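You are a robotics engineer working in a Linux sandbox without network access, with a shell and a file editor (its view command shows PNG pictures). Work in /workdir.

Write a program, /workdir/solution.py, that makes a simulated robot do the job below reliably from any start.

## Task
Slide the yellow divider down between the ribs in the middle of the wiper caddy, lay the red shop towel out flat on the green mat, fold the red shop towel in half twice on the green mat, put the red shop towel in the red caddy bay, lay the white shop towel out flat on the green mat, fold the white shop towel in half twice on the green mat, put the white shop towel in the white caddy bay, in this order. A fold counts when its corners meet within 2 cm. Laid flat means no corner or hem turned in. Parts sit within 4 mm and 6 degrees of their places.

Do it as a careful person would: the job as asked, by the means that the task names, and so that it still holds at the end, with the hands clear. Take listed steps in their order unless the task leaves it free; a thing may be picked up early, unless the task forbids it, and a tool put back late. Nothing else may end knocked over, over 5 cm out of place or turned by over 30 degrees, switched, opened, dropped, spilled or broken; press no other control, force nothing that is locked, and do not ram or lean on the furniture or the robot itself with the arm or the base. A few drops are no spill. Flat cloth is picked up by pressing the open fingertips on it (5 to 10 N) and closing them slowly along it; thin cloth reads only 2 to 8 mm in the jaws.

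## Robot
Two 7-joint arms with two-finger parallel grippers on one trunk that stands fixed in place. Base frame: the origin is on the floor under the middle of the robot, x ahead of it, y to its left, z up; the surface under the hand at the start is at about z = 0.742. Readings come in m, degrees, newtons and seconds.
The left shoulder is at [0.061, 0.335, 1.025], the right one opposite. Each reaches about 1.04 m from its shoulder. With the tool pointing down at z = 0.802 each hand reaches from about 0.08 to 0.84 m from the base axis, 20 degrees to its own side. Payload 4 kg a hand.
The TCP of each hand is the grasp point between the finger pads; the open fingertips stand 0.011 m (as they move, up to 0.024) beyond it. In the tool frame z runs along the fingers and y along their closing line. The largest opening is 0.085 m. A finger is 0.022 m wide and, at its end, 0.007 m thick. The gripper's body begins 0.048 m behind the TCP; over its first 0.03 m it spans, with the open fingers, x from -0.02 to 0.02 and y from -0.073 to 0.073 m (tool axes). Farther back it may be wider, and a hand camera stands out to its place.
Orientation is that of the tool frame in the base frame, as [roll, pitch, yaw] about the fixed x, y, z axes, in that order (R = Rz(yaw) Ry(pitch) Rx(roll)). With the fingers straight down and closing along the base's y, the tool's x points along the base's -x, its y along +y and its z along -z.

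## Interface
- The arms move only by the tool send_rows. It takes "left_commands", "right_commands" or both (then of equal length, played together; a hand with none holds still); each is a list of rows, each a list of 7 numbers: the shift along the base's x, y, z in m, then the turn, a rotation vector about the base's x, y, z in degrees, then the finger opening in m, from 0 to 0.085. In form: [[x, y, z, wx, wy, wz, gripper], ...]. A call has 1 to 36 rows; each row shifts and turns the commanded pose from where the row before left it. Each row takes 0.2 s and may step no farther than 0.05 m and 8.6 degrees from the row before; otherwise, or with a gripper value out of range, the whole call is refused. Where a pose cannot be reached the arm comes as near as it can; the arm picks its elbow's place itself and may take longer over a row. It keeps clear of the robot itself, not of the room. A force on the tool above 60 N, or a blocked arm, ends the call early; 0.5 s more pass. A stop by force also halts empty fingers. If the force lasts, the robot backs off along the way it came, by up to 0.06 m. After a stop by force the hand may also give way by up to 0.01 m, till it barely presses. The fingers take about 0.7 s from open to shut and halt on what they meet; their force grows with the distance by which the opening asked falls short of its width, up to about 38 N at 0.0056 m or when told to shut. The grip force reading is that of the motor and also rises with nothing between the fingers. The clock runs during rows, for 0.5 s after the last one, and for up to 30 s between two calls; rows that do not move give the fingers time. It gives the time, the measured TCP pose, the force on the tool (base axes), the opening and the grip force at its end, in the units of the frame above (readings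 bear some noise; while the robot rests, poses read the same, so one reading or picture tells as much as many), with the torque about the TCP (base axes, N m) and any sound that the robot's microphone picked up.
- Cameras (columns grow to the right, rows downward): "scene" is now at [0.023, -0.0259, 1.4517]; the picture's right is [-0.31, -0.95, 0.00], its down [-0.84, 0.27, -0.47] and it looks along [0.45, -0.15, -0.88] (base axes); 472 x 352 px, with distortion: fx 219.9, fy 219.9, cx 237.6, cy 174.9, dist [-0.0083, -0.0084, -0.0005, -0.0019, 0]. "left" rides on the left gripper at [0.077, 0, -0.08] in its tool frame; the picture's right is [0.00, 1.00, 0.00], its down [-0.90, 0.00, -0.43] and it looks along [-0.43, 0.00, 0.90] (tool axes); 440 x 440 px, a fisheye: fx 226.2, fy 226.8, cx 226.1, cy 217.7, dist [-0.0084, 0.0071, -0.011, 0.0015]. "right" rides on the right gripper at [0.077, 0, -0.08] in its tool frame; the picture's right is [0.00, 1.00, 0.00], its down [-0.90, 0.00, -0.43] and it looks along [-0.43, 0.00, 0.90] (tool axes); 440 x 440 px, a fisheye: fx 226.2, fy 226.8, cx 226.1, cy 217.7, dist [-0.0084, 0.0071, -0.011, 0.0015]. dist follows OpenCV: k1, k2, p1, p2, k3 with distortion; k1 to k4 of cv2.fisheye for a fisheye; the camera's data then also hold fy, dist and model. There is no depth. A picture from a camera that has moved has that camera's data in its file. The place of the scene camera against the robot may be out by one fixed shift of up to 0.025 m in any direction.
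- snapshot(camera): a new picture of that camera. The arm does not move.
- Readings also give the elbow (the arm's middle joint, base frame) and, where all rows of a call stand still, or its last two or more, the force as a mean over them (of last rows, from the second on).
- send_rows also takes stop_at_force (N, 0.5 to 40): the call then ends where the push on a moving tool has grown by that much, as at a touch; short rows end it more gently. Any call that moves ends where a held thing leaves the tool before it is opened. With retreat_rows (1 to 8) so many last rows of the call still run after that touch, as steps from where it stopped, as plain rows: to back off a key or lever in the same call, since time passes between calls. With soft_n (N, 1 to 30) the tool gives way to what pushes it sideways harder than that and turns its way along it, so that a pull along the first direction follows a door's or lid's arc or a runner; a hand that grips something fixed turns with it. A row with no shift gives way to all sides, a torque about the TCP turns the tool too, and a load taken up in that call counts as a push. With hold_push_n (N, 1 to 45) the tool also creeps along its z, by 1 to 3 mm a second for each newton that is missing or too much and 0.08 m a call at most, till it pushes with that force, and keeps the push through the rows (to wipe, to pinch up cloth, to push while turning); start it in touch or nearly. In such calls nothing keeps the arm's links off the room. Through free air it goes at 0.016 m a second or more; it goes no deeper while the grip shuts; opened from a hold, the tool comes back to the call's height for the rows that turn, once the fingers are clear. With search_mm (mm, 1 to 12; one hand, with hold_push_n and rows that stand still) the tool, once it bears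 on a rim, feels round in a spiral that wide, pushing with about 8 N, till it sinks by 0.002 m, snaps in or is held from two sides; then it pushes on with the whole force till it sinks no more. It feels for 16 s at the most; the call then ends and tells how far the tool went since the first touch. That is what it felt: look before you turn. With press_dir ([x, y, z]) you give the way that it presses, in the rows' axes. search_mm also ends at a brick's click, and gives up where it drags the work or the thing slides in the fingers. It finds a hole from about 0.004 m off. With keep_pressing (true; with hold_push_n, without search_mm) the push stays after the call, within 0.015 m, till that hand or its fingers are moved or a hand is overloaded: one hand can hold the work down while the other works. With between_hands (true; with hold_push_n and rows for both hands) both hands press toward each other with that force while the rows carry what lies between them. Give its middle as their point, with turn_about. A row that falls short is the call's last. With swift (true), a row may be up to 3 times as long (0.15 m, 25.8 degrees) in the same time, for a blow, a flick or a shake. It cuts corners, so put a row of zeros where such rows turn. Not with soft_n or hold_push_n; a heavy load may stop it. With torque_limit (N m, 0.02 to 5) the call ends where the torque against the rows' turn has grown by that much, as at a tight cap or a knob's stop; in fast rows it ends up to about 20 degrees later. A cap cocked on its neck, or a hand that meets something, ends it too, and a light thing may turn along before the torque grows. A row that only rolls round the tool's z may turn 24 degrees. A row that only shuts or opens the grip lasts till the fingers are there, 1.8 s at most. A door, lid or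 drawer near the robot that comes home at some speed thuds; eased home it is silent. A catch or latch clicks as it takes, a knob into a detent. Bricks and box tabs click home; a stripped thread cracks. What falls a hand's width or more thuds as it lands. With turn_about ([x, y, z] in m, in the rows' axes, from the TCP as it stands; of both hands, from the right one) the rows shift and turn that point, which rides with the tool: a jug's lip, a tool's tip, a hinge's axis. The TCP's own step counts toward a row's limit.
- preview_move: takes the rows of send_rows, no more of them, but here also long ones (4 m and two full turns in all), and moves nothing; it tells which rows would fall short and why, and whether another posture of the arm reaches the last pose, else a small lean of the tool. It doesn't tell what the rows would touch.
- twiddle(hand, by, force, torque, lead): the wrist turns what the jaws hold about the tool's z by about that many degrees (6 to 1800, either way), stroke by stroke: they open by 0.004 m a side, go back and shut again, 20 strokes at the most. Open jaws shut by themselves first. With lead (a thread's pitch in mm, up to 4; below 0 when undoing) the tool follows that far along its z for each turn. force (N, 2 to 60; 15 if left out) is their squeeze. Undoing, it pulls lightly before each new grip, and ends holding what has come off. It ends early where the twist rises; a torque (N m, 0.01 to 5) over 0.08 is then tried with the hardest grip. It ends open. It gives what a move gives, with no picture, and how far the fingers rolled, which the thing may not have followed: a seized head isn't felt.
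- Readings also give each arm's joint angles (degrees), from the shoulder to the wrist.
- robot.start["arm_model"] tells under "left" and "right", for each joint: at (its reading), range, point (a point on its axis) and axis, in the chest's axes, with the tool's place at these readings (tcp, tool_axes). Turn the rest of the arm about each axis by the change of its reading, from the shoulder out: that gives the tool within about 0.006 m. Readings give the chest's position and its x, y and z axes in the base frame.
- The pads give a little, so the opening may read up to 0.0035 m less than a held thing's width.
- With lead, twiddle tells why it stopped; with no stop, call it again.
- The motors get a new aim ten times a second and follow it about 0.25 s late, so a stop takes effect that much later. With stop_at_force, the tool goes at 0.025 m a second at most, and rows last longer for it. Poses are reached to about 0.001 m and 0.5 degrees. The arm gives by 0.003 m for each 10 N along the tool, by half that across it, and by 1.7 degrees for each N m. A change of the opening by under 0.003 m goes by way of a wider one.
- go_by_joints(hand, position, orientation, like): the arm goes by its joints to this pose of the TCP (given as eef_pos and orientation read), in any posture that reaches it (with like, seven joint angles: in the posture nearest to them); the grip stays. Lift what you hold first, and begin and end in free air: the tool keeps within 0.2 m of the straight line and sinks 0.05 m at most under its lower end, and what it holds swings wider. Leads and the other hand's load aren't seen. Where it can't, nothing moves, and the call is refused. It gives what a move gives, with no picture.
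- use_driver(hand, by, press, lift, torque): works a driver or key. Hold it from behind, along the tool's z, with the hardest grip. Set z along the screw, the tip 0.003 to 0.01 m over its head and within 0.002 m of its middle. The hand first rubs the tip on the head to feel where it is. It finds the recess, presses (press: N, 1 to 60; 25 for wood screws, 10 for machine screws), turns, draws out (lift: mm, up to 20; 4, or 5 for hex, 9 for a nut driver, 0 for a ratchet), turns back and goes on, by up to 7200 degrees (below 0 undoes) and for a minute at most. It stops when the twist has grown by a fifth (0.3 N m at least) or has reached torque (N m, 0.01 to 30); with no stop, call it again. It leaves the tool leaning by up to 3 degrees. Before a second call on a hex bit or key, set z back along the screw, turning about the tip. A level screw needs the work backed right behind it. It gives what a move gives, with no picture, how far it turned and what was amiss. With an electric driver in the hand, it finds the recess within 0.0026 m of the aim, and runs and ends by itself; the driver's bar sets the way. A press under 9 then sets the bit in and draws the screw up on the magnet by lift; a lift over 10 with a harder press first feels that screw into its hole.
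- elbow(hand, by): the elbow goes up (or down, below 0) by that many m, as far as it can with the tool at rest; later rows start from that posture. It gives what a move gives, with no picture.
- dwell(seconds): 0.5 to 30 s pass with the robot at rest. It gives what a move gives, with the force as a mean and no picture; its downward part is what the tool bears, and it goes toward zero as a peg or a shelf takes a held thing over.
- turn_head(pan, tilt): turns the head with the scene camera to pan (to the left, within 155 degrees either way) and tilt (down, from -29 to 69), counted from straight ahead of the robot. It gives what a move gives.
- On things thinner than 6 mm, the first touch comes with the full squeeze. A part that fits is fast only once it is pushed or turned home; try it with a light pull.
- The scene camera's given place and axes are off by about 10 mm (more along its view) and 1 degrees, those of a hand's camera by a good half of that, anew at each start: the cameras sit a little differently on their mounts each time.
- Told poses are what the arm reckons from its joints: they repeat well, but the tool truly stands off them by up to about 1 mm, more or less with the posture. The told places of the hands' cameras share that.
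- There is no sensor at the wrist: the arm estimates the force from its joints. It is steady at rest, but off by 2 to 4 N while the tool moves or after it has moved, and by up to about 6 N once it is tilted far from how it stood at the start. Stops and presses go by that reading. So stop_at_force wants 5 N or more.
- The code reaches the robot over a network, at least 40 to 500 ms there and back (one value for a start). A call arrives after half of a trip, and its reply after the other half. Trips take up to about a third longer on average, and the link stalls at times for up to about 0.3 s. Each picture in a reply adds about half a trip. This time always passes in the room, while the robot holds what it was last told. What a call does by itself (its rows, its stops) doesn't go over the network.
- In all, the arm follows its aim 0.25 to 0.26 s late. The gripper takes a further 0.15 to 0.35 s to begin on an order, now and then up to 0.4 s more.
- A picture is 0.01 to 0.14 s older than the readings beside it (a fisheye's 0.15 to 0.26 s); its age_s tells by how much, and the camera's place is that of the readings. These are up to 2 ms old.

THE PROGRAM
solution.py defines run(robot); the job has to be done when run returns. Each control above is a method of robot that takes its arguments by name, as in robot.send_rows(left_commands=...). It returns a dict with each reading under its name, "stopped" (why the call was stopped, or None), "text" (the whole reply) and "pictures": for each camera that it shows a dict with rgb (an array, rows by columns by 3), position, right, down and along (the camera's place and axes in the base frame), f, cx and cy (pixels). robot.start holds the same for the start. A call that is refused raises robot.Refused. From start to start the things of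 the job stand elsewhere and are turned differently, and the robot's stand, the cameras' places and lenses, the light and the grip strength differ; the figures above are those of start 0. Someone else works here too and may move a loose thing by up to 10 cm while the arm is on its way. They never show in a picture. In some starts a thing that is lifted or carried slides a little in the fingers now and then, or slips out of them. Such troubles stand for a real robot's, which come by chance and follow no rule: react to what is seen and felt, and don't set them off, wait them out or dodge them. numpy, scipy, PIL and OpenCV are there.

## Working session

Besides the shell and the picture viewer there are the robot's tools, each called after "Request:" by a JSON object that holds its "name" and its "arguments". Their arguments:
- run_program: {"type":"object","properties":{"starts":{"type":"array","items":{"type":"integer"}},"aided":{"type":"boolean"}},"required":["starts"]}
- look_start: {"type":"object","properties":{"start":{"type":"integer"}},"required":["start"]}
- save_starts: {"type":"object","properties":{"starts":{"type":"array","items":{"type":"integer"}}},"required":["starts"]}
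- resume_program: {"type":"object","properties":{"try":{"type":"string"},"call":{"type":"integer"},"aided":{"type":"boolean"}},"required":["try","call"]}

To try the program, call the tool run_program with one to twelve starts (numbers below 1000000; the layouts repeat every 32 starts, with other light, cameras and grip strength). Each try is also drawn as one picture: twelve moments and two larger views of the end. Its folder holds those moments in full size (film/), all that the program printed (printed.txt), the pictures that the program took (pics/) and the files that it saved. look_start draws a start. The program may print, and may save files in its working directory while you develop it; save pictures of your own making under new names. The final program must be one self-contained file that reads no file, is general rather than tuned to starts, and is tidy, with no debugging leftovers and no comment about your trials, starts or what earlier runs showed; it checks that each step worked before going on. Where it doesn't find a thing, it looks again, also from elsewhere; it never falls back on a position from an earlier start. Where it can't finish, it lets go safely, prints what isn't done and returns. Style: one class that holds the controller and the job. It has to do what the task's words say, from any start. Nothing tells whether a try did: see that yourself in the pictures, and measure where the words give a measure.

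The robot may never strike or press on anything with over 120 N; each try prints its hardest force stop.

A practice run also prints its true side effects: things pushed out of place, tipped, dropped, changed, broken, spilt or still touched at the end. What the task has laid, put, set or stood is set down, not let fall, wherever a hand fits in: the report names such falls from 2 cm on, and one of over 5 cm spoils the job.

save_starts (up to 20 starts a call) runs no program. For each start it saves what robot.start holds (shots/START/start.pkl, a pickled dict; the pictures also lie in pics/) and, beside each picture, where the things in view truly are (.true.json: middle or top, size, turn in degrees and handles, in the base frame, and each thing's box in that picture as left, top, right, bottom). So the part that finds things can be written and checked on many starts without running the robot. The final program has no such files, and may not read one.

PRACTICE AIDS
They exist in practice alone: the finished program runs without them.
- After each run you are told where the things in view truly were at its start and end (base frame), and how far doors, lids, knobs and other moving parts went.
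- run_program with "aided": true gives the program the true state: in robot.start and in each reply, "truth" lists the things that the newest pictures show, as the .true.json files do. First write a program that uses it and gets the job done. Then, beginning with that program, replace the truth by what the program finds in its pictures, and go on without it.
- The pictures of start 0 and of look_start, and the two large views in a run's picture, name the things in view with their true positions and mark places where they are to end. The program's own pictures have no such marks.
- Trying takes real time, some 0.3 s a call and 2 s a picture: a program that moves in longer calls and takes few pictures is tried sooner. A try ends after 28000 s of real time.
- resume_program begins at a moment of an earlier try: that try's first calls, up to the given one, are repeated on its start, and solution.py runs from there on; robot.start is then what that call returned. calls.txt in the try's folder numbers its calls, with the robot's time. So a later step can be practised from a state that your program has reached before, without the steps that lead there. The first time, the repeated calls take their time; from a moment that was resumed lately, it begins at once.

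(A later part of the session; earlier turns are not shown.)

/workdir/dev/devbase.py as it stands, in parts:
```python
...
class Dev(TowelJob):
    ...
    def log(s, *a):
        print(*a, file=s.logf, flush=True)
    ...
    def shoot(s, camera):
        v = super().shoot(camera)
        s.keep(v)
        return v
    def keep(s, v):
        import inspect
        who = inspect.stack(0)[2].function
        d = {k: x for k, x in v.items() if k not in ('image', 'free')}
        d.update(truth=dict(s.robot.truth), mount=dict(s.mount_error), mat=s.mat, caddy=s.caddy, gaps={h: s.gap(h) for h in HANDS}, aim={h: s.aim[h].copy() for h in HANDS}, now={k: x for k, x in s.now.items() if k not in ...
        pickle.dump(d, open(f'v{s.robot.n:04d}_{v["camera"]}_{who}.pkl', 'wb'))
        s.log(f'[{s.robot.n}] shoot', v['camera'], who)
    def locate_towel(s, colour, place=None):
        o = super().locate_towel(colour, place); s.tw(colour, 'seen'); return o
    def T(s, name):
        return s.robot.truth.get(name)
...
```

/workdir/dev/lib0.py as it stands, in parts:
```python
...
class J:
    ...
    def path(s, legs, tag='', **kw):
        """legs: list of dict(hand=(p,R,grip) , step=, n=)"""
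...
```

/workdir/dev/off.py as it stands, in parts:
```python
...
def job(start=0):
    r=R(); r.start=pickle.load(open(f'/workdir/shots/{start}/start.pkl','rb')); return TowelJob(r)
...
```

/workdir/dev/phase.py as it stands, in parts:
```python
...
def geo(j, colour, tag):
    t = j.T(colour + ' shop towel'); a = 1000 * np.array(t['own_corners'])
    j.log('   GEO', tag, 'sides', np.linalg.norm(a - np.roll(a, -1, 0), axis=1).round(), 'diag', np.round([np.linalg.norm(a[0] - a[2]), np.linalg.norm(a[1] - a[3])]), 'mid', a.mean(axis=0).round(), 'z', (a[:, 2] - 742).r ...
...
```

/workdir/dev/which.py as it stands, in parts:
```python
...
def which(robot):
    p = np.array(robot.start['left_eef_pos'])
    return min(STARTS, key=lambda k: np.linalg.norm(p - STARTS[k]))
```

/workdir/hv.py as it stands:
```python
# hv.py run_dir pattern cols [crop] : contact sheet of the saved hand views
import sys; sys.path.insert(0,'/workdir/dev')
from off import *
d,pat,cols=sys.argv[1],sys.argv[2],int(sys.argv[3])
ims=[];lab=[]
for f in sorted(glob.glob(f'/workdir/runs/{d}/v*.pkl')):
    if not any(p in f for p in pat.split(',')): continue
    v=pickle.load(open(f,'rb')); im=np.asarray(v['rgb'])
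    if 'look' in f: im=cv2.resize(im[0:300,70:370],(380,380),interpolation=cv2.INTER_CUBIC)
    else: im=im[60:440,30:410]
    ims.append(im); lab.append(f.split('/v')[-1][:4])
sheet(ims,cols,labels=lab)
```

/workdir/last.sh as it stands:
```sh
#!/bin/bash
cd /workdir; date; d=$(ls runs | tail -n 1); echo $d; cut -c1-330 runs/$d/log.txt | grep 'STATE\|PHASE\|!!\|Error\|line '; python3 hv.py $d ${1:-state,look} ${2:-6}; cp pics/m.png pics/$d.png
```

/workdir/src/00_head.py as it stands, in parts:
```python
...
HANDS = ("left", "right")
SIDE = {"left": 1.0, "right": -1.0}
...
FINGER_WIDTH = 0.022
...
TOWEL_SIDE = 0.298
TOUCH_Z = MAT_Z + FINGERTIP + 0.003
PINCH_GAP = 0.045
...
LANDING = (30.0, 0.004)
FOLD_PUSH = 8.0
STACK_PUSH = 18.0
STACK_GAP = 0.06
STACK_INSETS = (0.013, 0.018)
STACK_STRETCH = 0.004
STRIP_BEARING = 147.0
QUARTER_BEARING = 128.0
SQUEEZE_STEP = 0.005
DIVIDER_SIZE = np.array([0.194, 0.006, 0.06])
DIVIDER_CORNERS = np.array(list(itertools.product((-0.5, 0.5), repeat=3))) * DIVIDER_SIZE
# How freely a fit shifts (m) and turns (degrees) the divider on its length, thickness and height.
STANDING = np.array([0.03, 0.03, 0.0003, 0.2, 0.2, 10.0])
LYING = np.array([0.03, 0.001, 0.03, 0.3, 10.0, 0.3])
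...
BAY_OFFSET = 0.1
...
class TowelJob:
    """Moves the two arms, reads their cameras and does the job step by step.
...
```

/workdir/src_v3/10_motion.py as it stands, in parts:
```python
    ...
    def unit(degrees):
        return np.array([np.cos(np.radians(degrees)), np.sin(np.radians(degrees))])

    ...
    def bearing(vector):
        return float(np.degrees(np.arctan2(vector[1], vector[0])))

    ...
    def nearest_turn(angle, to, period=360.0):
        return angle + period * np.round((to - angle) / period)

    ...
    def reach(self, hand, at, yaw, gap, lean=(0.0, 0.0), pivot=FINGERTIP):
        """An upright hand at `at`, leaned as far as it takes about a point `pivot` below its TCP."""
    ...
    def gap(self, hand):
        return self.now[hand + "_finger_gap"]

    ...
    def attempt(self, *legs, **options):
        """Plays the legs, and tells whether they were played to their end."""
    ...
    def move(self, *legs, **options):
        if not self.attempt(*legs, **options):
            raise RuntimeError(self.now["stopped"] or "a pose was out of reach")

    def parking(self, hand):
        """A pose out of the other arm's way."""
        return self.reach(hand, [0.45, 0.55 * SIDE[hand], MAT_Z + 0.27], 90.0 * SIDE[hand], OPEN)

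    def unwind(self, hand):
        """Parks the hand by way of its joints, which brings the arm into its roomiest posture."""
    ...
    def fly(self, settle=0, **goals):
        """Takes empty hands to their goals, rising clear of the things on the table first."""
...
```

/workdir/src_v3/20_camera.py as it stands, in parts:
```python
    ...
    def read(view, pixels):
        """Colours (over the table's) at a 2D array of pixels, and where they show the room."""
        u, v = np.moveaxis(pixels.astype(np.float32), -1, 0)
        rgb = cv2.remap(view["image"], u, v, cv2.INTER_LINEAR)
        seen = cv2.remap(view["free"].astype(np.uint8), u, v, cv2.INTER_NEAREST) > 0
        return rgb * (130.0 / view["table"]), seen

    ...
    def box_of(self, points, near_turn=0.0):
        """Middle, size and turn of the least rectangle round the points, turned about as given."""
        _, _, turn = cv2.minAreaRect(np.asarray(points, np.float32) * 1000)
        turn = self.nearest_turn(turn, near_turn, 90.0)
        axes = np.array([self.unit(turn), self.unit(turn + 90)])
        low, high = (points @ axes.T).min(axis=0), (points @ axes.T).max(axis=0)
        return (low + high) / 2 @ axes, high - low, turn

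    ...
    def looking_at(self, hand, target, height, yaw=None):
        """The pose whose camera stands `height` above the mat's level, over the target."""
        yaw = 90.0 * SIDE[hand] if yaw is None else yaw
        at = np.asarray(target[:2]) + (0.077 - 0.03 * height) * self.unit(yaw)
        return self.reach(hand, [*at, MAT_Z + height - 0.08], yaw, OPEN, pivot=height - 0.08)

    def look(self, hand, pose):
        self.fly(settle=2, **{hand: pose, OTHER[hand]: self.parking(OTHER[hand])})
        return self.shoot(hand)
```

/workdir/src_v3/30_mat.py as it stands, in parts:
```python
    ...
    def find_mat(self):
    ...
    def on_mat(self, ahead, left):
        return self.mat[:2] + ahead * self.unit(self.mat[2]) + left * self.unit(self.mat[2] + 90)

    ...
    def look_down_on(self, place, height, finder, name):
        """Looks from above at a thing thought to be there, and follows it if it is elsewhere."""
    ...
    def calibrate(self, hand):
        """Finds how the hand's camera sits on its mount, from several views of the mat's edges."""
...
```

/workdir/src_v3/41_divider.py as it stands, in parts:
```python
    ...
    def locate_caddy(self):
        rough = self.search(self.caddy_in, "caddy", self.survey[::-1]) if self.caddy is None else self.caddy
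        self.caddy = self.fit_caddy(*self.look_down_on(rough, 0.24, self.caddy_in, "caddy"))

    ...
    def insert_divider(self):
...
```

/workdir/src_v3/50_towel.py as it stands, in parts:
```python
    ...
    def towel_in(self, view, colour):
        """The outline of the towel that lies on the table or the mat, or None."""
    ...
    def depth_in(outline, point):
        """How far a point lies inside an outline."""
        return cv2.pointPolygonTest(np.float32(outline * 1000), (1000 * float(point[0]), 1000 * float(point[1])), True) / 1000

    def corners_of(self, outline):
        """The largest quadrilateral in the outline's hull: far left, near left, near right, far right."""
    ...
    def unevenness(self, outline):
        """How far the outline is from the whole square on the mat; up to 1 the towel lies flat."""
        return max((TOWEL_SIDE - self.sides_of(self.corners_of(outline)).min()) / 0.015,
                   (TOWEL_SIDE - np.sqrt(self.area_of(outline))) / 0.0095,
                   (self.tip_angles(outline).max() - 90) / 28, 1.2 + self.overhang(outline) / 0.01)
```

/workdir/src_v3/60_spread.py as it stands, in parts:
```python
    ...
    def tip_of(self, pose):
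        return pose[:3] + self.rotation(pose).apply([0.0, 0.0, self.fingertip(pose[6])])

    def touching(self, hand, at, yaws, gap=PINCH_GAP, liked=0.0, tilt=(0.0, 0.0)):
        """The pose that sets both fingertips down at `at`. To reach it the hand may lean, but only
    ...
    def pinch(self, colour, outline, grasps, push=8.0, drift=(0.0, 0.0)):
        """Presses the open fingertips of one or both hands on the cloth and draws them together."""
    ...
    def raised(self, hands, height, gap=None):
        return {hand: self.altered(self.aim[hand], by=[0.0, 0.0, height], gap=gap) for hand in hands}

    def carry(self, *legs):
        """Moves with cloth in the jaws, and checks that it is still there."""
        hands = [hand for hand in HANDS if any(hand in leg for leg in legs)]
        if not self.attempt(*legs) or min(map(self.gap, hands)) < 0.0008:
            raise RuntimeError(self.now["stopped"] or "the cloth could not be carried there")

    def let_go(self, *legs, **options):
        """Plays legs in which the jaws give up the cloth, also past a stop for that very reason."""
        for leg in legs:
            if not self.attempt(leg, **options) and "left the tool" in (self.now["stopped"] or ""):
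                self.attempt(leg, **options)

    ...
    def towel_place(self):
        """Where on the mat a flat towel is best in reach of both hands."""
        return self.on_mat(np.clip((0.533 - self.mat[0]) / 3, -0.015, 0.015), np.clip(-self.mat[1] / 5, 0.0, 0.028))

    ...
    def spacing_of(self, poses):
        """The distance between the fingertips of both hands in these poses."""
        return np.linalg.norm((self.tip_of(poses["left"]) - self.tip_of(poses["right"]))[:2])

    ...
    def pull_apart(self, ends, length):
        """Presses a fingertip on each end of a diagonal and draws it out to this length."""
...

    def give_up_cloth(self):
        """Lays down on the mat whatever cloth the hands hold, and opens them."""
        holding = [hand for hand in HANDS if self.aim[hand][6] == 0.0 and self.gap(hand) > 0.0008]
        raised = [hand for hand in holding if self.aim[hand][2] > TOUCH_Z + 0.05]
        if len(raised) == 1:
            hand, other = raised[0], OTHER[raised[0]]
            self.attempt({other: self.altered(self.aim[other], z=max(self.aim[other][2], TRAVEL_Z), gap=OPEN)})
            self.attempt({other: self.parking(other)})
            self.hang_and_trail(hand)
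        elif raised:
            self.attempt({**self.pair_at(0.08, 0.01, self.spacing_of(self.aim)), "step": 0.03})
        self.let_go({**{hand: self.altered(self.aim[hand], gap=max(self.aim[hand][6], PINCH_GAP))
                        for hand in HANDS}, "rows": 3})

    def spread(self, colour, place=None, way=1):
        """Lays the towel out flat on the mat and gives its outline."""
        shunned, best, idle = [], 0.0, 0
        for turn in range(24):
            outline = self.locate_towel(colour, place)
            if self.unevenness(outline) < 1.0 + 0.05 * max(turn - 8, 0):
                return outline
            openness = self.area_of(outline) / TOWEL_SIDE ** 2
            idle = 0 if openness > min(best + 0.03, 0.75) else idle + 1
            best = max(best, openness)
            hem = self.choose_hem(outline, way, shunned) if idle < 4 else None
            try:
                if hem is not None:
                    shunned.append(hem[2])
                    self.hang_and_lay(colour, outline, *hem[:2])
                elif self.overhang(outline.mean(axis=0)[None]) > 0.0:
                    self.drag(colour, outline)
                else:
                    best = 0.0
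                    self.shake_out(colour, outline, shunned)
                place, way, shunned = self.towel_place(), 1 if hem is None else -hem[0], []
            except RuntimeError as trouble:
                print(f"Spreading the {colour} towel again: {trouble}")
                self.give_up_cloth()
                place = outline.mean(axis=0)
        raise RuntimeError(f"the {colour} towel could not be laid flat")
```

Request:
{"name": "resume_program", "arguments": {"try": "044_start2", "call": 130, "aided": true}}

```text
start 2: the program ran to its end; ended at 340 s after 17 calls; force stops 0; side effects: none; picture: runs/046_start2/film.png
truly, at the start (base frame, m): yellow divider middle [0.848, -0.038, 0.774], turned -89.0 degrees; red shop towel middle [0.525, 0.362, 0.754], its own corners [[0.45, 0.425, 0.747], [0.475, 0.34, 0.766], [0.622, 0.301, 0.741], [0.58, 0.447, 0.741]], 27% lying open; green mat top [0.583, -0.04, 0.742], turned -90.0 degrees; red caddy bay top [0.72, -0.375, 0.744], turned -90.0 degrees; white shop towel middle [0.758, 0.326, 0.751], its own corners [[0.697, 0.214, 0.742], [0.844, 0.247, 0.741], [0.828, 0.402, 0.74], [0.708, 0.394, 0.759]], 33% lying open; white caddy bay top [0.52, -0.375, 0.744], turned -90.0 degrees; wiper caddy middle [0.62, -0.375, 0.762], turned -90.0 degrees
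truly, at the end (base frame, m): yellow divider middle [0.848, -0.038, 0.774], turned -89.0 degrees; red shop towel middle [0.548, 0.04, 0.748], its own corners [[0.613, 0.109, 0.743], [0.611, 0.108, 0.749], [0.601, 0.115, 0.755], [0.617, 0.105, 0.744]], 26% lying open; green mat top [0.583, -0.04, 0.742], turned -90.0 degrees; red caddy bay top [0.72, -0.375, 0.744], turned -90.0 degrees; white shop towel middle [0.758, 0.326, 0.751], its own corners [[0.701, 0.207, 0.741], [0.844, 0.247, 0.741], [0.828, 0.402, 0.74], [0.707, 0.394, 0.76]], 34% lying open; white caddy bay top [0.52, -0.375, 0.744], turned -90.0 degrees; divider rest middle [0.848, -0.038, 0.751], turned -89.0 degrees; wiper caddy middle [0.62, -0.375, 0.762], turned -90.0 degrees
```

```bash
cd /workdir; ./last.sh state,look 3
```

```text
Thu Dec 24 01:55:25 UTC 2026
046_start2
STATE {'yaw': -180, 'dy': 0.008, 'dx': 0.012}
  STATE start head [-2.  0. 13. -5.] out [ -3.  -6. -16.   3.] z [ 1. 10.  8.  1.] max 27 tip [ -76. -150.  129.] F [ 0.5  0.2 -3.4]
  STATE y pushed head [ -3.  -9. -10.  -5.] out [ -3.  -4. -21.   3.] z [ 1. 14. 17.  1.] max 29 tip [-12.   4.   0.] F [-0.7  3.8  3.4]
  STATE y left head [-2. -3.  3. -5.] out [ -3.  -4. -16.   3.] z [ 1. 11. 15.  1.] max 25 tip [-12.  11.  29.] F [ 0.6 -1.2 -3.8]
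  STATE x pushed head [-2. -3.  9. -5.] out [ -8. -10. -19.  -8.] z [ 1. 10. 14.  2.] max 21 tip [  4. -15.   0.] F [ 2.8 -1.1  3.1]
  STATE x left head [-1. -2.  5. -5.] out [ -5.  -7. -17.  -1.] z [ 1.  7. 13.  2.] max 22 tip [ 11. -14.  28.] F [ 0.7 -0.2 -2.8]
   PHASE F2 red d [ 6.  6.  8. 14. 18. 22.] rel [2 0 1] [ 0 -1  7] [-10   6  13] [ 6 -4  2] top 0.778 open 0.26
```

View /workdir/pics/m.png

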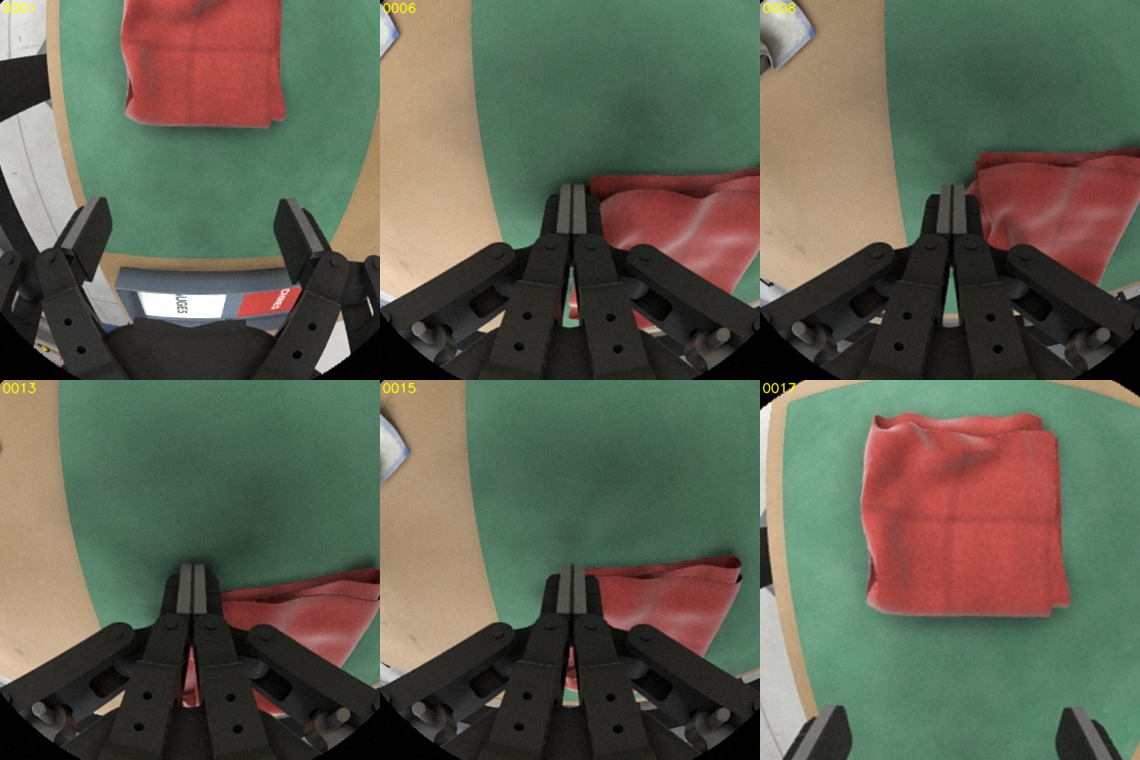

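```bash
cd /workdir; cp -r src src_v4; python3 - <<'E'
import re
p='src/00_head.py'; s=open(p).read()
a=s.index('FOLD_PUSH'); b=s.index('SQUEEZE_STEP')
s=s[:a]+'''FOLD_PUSH = 8.0
END_GAP = 0.045
END_BEYOND = 0.006
END_LEAN = 3.0
END_PUSH = 12.0
END_ASIDE = 0.068
END_DRIFT = 1.15
END_APEX = 0.085
END_TILT = 35.0
END_AIM = (-0.003, 0.01)
JOG_DEPTH = 0.01
'''+s[b:]
open(p,'w').write(s)

p='src/60_spread.py'; s=open(p).read()
s=s.replace('''            if self.unevenness(outline) < 1.0 + 0.05 * max(turn - 8, 0):
                return outline
''','''            if self.unevenness(outline) < 1.0 + 0.05 * max(turn - 8, 0):
                outline = self.square_up(colour, outline)
                if self.unevenness(outline) < 1.15 + 0.05 * max(turn - 8, 0):
                    return outline
''')
s=s.replace('''    def give_up_cloth(self):''','''    def square_up(self, colour, outline):
        """Draws out the short diagonal of a towel that lies askew; gives its new outline."""
        corners = self.corners_of(outline)
        short, long = sorted((corners[[0, 2]], corners[[1, 3]]), key=lambda ends: np.linalg.norm(ends[0] - ends[1]))
        if np.linalg.norm(long[0] - long[1]) - np.linalg.norm(short[0] - short[1]) < 0.012:
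            return outline
        self.pull_apart(short, 0.428)
        return self.locate_towel(colour, outline.mean(axis=0))

    def give_up_cloth(self):''')
open(p,'w').write(s)
E
cat > src/70_fold.py <<'E'

    # ------------------------------------------------------------------ folding

    def bay(self, colour):
        return self.caddy[:2] + BAY_OFFSET * (1 if colour == "red" else -1) * self.unit(self.caddy[2])

    def strip_place(self, colour):
        """The middle and the bearing of the halved towel: in reach, and pointing at its bay."""
        bay = self.bay(colour)
        middle = self.on_mat(np.clip(np.clip(bay[0], 0.5, 0.57) - self.mat[0], -0.06, 0.05),
                             np.clip(-0.06 - self.mat[1], -0.025, 0.025))
        return middle, self.mat[2] + 90 + np.clip(130 * (bay[0] - middle[0]), -12.0, 20.0)

    def fold_once(self, colour, outline):
        """Lifts the flat towel by its middle line and lays the halves down, hems away from the robot."""
        far_left, near_left, near_right, far_right = self.corners_of(outline)
        ends = (far_left + near_left) / 2, (far_right + near_right) / 2
        along = self.bearing(ends[0] - ends[1])
        grasps = {hand: self.touching(hand, end + (self.depth_in(outline, end) - 0.014) * SIDE[hand] * self.unit(along),
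                                      [along - 90 + 90 * SIDE[hand]]) for hand, end in zip(HANDS, ends)}
        self.pinch(colour, outline, grasps, FOLD_PUSH)
        middle, along = self.strip_place(colour)
        heading, drop = self.unit(along + 90), (TOWEL_SIDE - PINCH_GAP) / 2
        fold = middle + (TOWEL_SIDE / 4 - PINCH_GAP / 2) * heading
        aside = (self.spacing_of(grasps) + 0.007) / 2 * self.unit(along)

        def poses(ahead, height, tilt, gap=0.0):
            return {hand: self.reach(hand, [*(fold + ahead * heading + SIDE[hand] * aside), TOUCH_Z + height],
                                     along - 90 + 90 * SIDE[hand], gap, tilt * heading) for hand in HANDS}

        self.carry({**self.raised(HANDS, drop + 0.015), "step": 0.02},
                   {**poses(-drop - 0.022, drop + 0.03, 0), "step": 0.025}, {"rows": 3},
                   {**poses(-drop - 0.012, drop + 0.002, 0), "step": 0.02},
                   {**poses(-drop / 2, drop / 2 + 0.01, 15), "step": 0.015},
                   {**poses(-0.015, 0.025, 30), "step": 0.015}, {**poses(0.0, 0.006, 30), "step": 0.01})
        self.let_go({**poses(0.0, 0.009, 30, 0.021), "rows": 3, "ramp": True},
                    {**poses(0.028, 0.042, 30, 0.021), "step": 0.01})
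        return self.locate_towel(colour, middle)

    def fold_again(self, colour, outline):
        """Takes the strip by its right end and turns that over onto the left end."""
        still, _, near, corner = self.corners_of(outline)
        way = self.bearing(still - corner)
        heading, out = self.unit(way), self.unit(way - 90)
        self.frame = still, way
        edge = corner + END_ASIDE * self.unit(self.bearing(near - corner))
        edge -= self.depth_in(outline, edge) * heading
        grasp = self.touching("right", edge + (END_GAP / 2 - END_BEYOND) * heading, [way - 270], END_GAP,
                              tilt=-END_LEAN * heading)
        self.pinch(colour, outline, {"right": grasp}, END_PUSH, END_DRIFT * (END_GAP / 2 - 0.003) * heading)
        self.phase('pinched')
        start = self.tip_of(self.aim["right"])[:2]
        end = still + ((edge - corner) @ out + END_AIM[1]) * out + (END_AIM[0] + END_BEYOND - END_GAP) * heading

        def pose(share, height, tilt, gap=0.0, farther=0.0):
            at = start + share * (end - start) + farther * heading
            return {"right": self.reach("right", [*at, TOUCH_Z + height], way - 270, gap, tilt * END_TILT * heading)}

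        self.carry({**pose(0.04, 0.025, 0), "step": 0.01}, {**pose(0.2, 0.7 * END_APEX, 0), "step": 0.015},
                   {**pose(0.45, END_APEX, 0.15), "step": 0.015})
        self.phase('top')
        self.carry({**pose(0.62, 0.9 * END_APEX, 0.5), "step": 0.015}, {**pose(0.85, 0.55 * END_APEX, 0.85), "step": 0.015},
                   {**pose(1.0, 0.012, 1.0), "step": 0.01})
        self.phase('laid')
        self.let_go({**pose(1.0, 0.02, 1.0, 0.04), "rows": 4, "ramp": True},
                    {**pose(1.0, 0.024, 1.0, 0.04, 0.03), "step": 0.008},
                    {**pose(1.0, 0.062, 0.7, 0.04, 0.045), "step": 0.01})
        self.close_look(colour, still - 0.05 * (heading + out), 'F2')
        self.jog(still, way)
        return self.close_look(colour, still - 0.05 * (heading + out), 'jogged')

    def close_look(self, colour, place, tag):
        view, outline = self.look_down_on(place, 0.22, lambda view: self.towel_in(view, colour), colour + " towel")
        self.phase(tag, False)
        return outline

    def jog(self, corner, way):
        """Evens the stack's open corner by pushing at its two edges with the shut fingers."""
        heading, out = self.unit(way), self.unit(way - 90)
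        for outward, inward, half in ((out, -heading, FINGER_WIDTH / 2), (heading, -out, 0.007)):
            def pose(beyond, height=0.0):
                at = corner + (beyond + half) * outward + 0.012 * inward
                return {"right": self.reach("right", [*at, TOUCH_Z + height], way - 270, 0.0)}

            self.fly(**pose(0.032, 0.02))
            self.move({**pose(0.032, -0.002), "step": 0.01})
            self.attempt({"right": self.aim["right"], "rows": 4}, hold_push_n=5)
            level = self.aim["right"][2] - pose(0.032)["right"][2]
            self.attempt({**pose(-JOG_DEPTH, level), "step": 0.005}, {"rows": 1},
                         {**pose(0.012, level + 0.002), "step": 0.005}, {**pose(0.012, 0.03), "step": 0.015})

    # ------------------------------------------------------------------ stowing

    def stow(self, colour, outline):
        """Takes the folded towel by its last fold and draws it over the caddy's rim into its bay."""
        middle, size, turn = self.box_of(outline, self.strip_place(colour)[1] - 180)
        outward = self.unit(turn)
        edge = middle + size[0] / 2 * outward
        at = edge + (self.depth_in(outline, edge) + 0.008 - PINCH_GAP / 2) * outward
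        grasp = self.touching("right", at, [turn - 90], tilt=3.0 * outward)
        self.pinch(colour, outline, {"right": grasp}, 12.0, -(PINCH_GAP / 2 - 0.003) * outward)
        self.phase('taken')
        heading = self.nearest_turn(self.caddy[2], -90.0, 90)

        def pose(at, way, height, tilt, gap=0.0):
            return {"right": self.reach("right", [*at, TOUCH_Z + height], way - 90, gap, tilt * self.unit(way))}

        def over_bay(ahead, *rest):
            return pose(self.bay(colour) + ahead * self.unit(heading), heading, *rest)

        start = self.tip_of(self.aim["right"])[:2] + 0.02 * outward
        legs = [{**pose(start, turn, 0.012, 30), "step": 0.01}]
        for point in np.linspace(start, self.bay(colour) - 0.175 * self.unit(heading), 9)[1:]:
            turn = self.nearest_turn(self.bearing(point - middle), turn)
            middle = point - 0.08 * self.unit(turn)
            legs.append({**pose(point, turn, 0.012, 30), "step": 0.015})
        self.carry(*legs)
        self.phase('lined')
        self.carry({**over_bay(-0.15, 0.055, 30), "step": 0.015},
                   {**over_bay(-0.08, 0.055, 30), "step": 0.015}, {**over_bay(0.0, 0.045, 30), "step": 0.015},
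                   {**over_bay(0.048, 0.02, 15), "step": 0.01}, {**over_bay(0.053, 0.008, 15), "step": 0.01})
        self.phase('in')
        self.let_go({**over_bay(0.053, 0.01, 15, 0.022), "rows": 3, "ramp": True},
                    {**over_bay(0.07, 0.06, 15, 0.022), "step": 0.01})
        self.look("right", self.looking_at("right", self.bay(colour), 0.22))
        self.phase('stowed', False)
E
cat > dev/b1.py <<'E'


import random
G = globals()
def vary(j, **choices):
    picked = {k: random.choice(v) for k, v in choices.items()}
    G.update(picked); j.log('   VAR', picked)
def wrap(name, **choices):
    base = getattr(TowelJob, name)
    def f(s, *a, **k):
        if choices: vary(s, **choices)
        s.log('   DO', name, *[x for x in a if isinstance(x, int)])
        if s.robot.t > LIMIT and name in ('hang_and_lay', 'drag', 'shake_out'): raise TimeoutError
        return base(s, *a, **k)
    setattr(Dev, name, f)
def spread_of(j):
    a = np.array(j.T(j.colour + ' shop towel')['own_corners'])
    return sorted(1000 * np.linalg.norm(p - q) for p, q in itertools.combinations(a, 2))
def _phase(j, tag, shoot=True):
    if shoot: j.shoot('right')
    t = j.T(j.colour + ' shop towel'); a = np.array(t['own_corners'])
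    still, way = j.frame
    if tag == 'F1':
        u = (a[:, :2] - still) @ j.unit(way); left = u > u.mean()
        j.order = sorted(range(4), key=lambda i: (not left[i], a[i, 2] * (1 if left[i] else -1)))
    a = a[j.order]
    if tag in ('lined', 'in', 'stowed'): still, way = a[0, :2], 90.0
    u, v = 1000 * (a[:, :2] - still) @ j.unit(way), 1000 * (a[:, :2] - still) @ j.unit(way - 90)
    d = spread_of(j)
    j.log('   PHASE', tag, 'max %.0f' % (d[1] if tag == 'F1' else d[-1]), 'head', u.round(), 'out', v.round(), 'z', (1000 * a[:, 2] - 742).round(), 'top', t['top_z'], 'open', t['lies_open'], 'gap %.1f' % (1000 * j.gap('right')))
Dev.phase = _phase
Dev.unevenness = lambda s, o: s.log('   unevenness =', TowelJob.unevenness(s, o)) or TowelJob.unevenness(s, o) / EASY
def run(robot):
    j = Dev(robot)
    k = which(robot)
    colours = ['red', 'white'][::1 if k % 2 == 0 or DIVIDER else -1]
    try:
        j.find_mat()
        for h in HANDS: j.unwind(h)
        for h in HANDS: j.calibrate(h)
        if DIVIDER:
            try: j.insert_divider()
            except RuntimeError as e: j.log('   TROUBLE', e); j.give_up_cloth()
        else: j.locate_caddy()
        for colour in colours:
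            j.colour = colour
            place, way = None, 1
            while True:
                o = j.spread(colour, place, way); geo(j, colour, 'flat')
                place, way = j.towel_place(), 1
                try:
                    o = j.fold_once(colour, o)
                    c = j.corners_of(o); j.frame = c[0], j.bearing(c[0] - c[3]); j.phase('F1', False)
                    if spread_of(j)[1] > 25: continue
                    o = j.fold_again(colour, o)
                    if spread_of(j)[-1] > 35: continue
                    j.stow(colour, o)
                    break
                except RuntimeError as e:
                    j.log('   TROUBLE', e); j.give_up_cloth()
        j.log('DONE')
    except Exception:
        j.log(traceback.format_exc())
    j.fly(**{h: j.parking(h) for h in HANDS})
E
cat > dev/p1.py <<'E'
LIMIT, EASY, DIVIDER = 560, 1.15, False
for n in ('hang_and_lay', 'drag', 'shake_out', 'pull_apart', 'fold_once', 'stow'): wrap(n)
wrap('fold_again', END_BEYOND=[0.006, -0.007], END_LEAN=[2.0, 5.0], END_TILT=[20.0, 35.0], END_APEX=[0.08, 0.11])
E
python3 - <<'E'
p='/workdir/dev/devbase.py'; s=open(p).read()
s=s.replace("""        who = inspect.stack(0)[2].function
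""","""        who = inspect.stack(0)[2].function
        if who in ('_phase', 'state'): who += '_' + inspect.stack(0)[2].frame.f_locals['tag'].replace(' ', '')
        if who == 'look' and inspect.stack(0)[4].function == 'close_look': who += '_' + inspect.stack(0)[4].frame.f_locals['tag']
        if who == 'look' and inspect.stack(0)[3].function == 'stow': who += '_stowed'
""")
open(p,'w').write(s)
E
./mk.sh dev/phase.py dev/b1.py dev/p1.py; python3 - <<'E'
import sys; sys.path.insert(0,'/workdir/dev')
from off import *
j=job(2)
for m in [(0.483,-0.14),(0.583,-0.04),(0.582,0.01),(0.583,-0.19),(0.483,-0.19),(0.483,-0.04),(0.533,0.01)]:
    j.mat=np.r_[m,0]; j.caddy=np.r_[m[0]+0.037,m[1]-0.335,0]
    print(m,[j.strip_place(c) for c in ('red','white')])
E
```

```text
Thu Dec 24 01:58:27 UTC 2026
(0.483, -0.14) [(array([ 0.533, -0.115]), np.float64(101.31)), (array([ 0.5  , -0.115]), np.float64(79.60000000000001))]
(0.583, -0.04) [(array([ 0.57, -0.06]), np.float64(109.5)), (array([ 0.523, -0.06 ]), np.float64(89.61000000000001))]
(0.582, 0.01) [(array([ 0.57 , -0.015]), np.float64(109.37)), (array([ 0.522, -0.015]), np.float64(89.61))]
(0.583, -0.19) [(array([ 0.57 , -0.165]), np.float64(109.5)), (array([ 0.523, -0.165]), np.float64(89.61000000000001))]
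(0.483, -0.19) [(array([ 0.533, -0.165]), np.float64(101.31)), (array([ 0.5  , -0.165]), np.float64(79.60000000000001))]
(0.483, -0.04) [(array([ 0.533, -0.06 ]), np.float64(101.31)), (array([ 0.5 , -0.06]), np.float64(79.60000000000001))]
(0.533, 0.01) [(array([ 0.57 , -0.015]), np.float64(103.00000000000001)), (array([ 0.5  , -0.015]), np.float64(86.10000000000001))]
```

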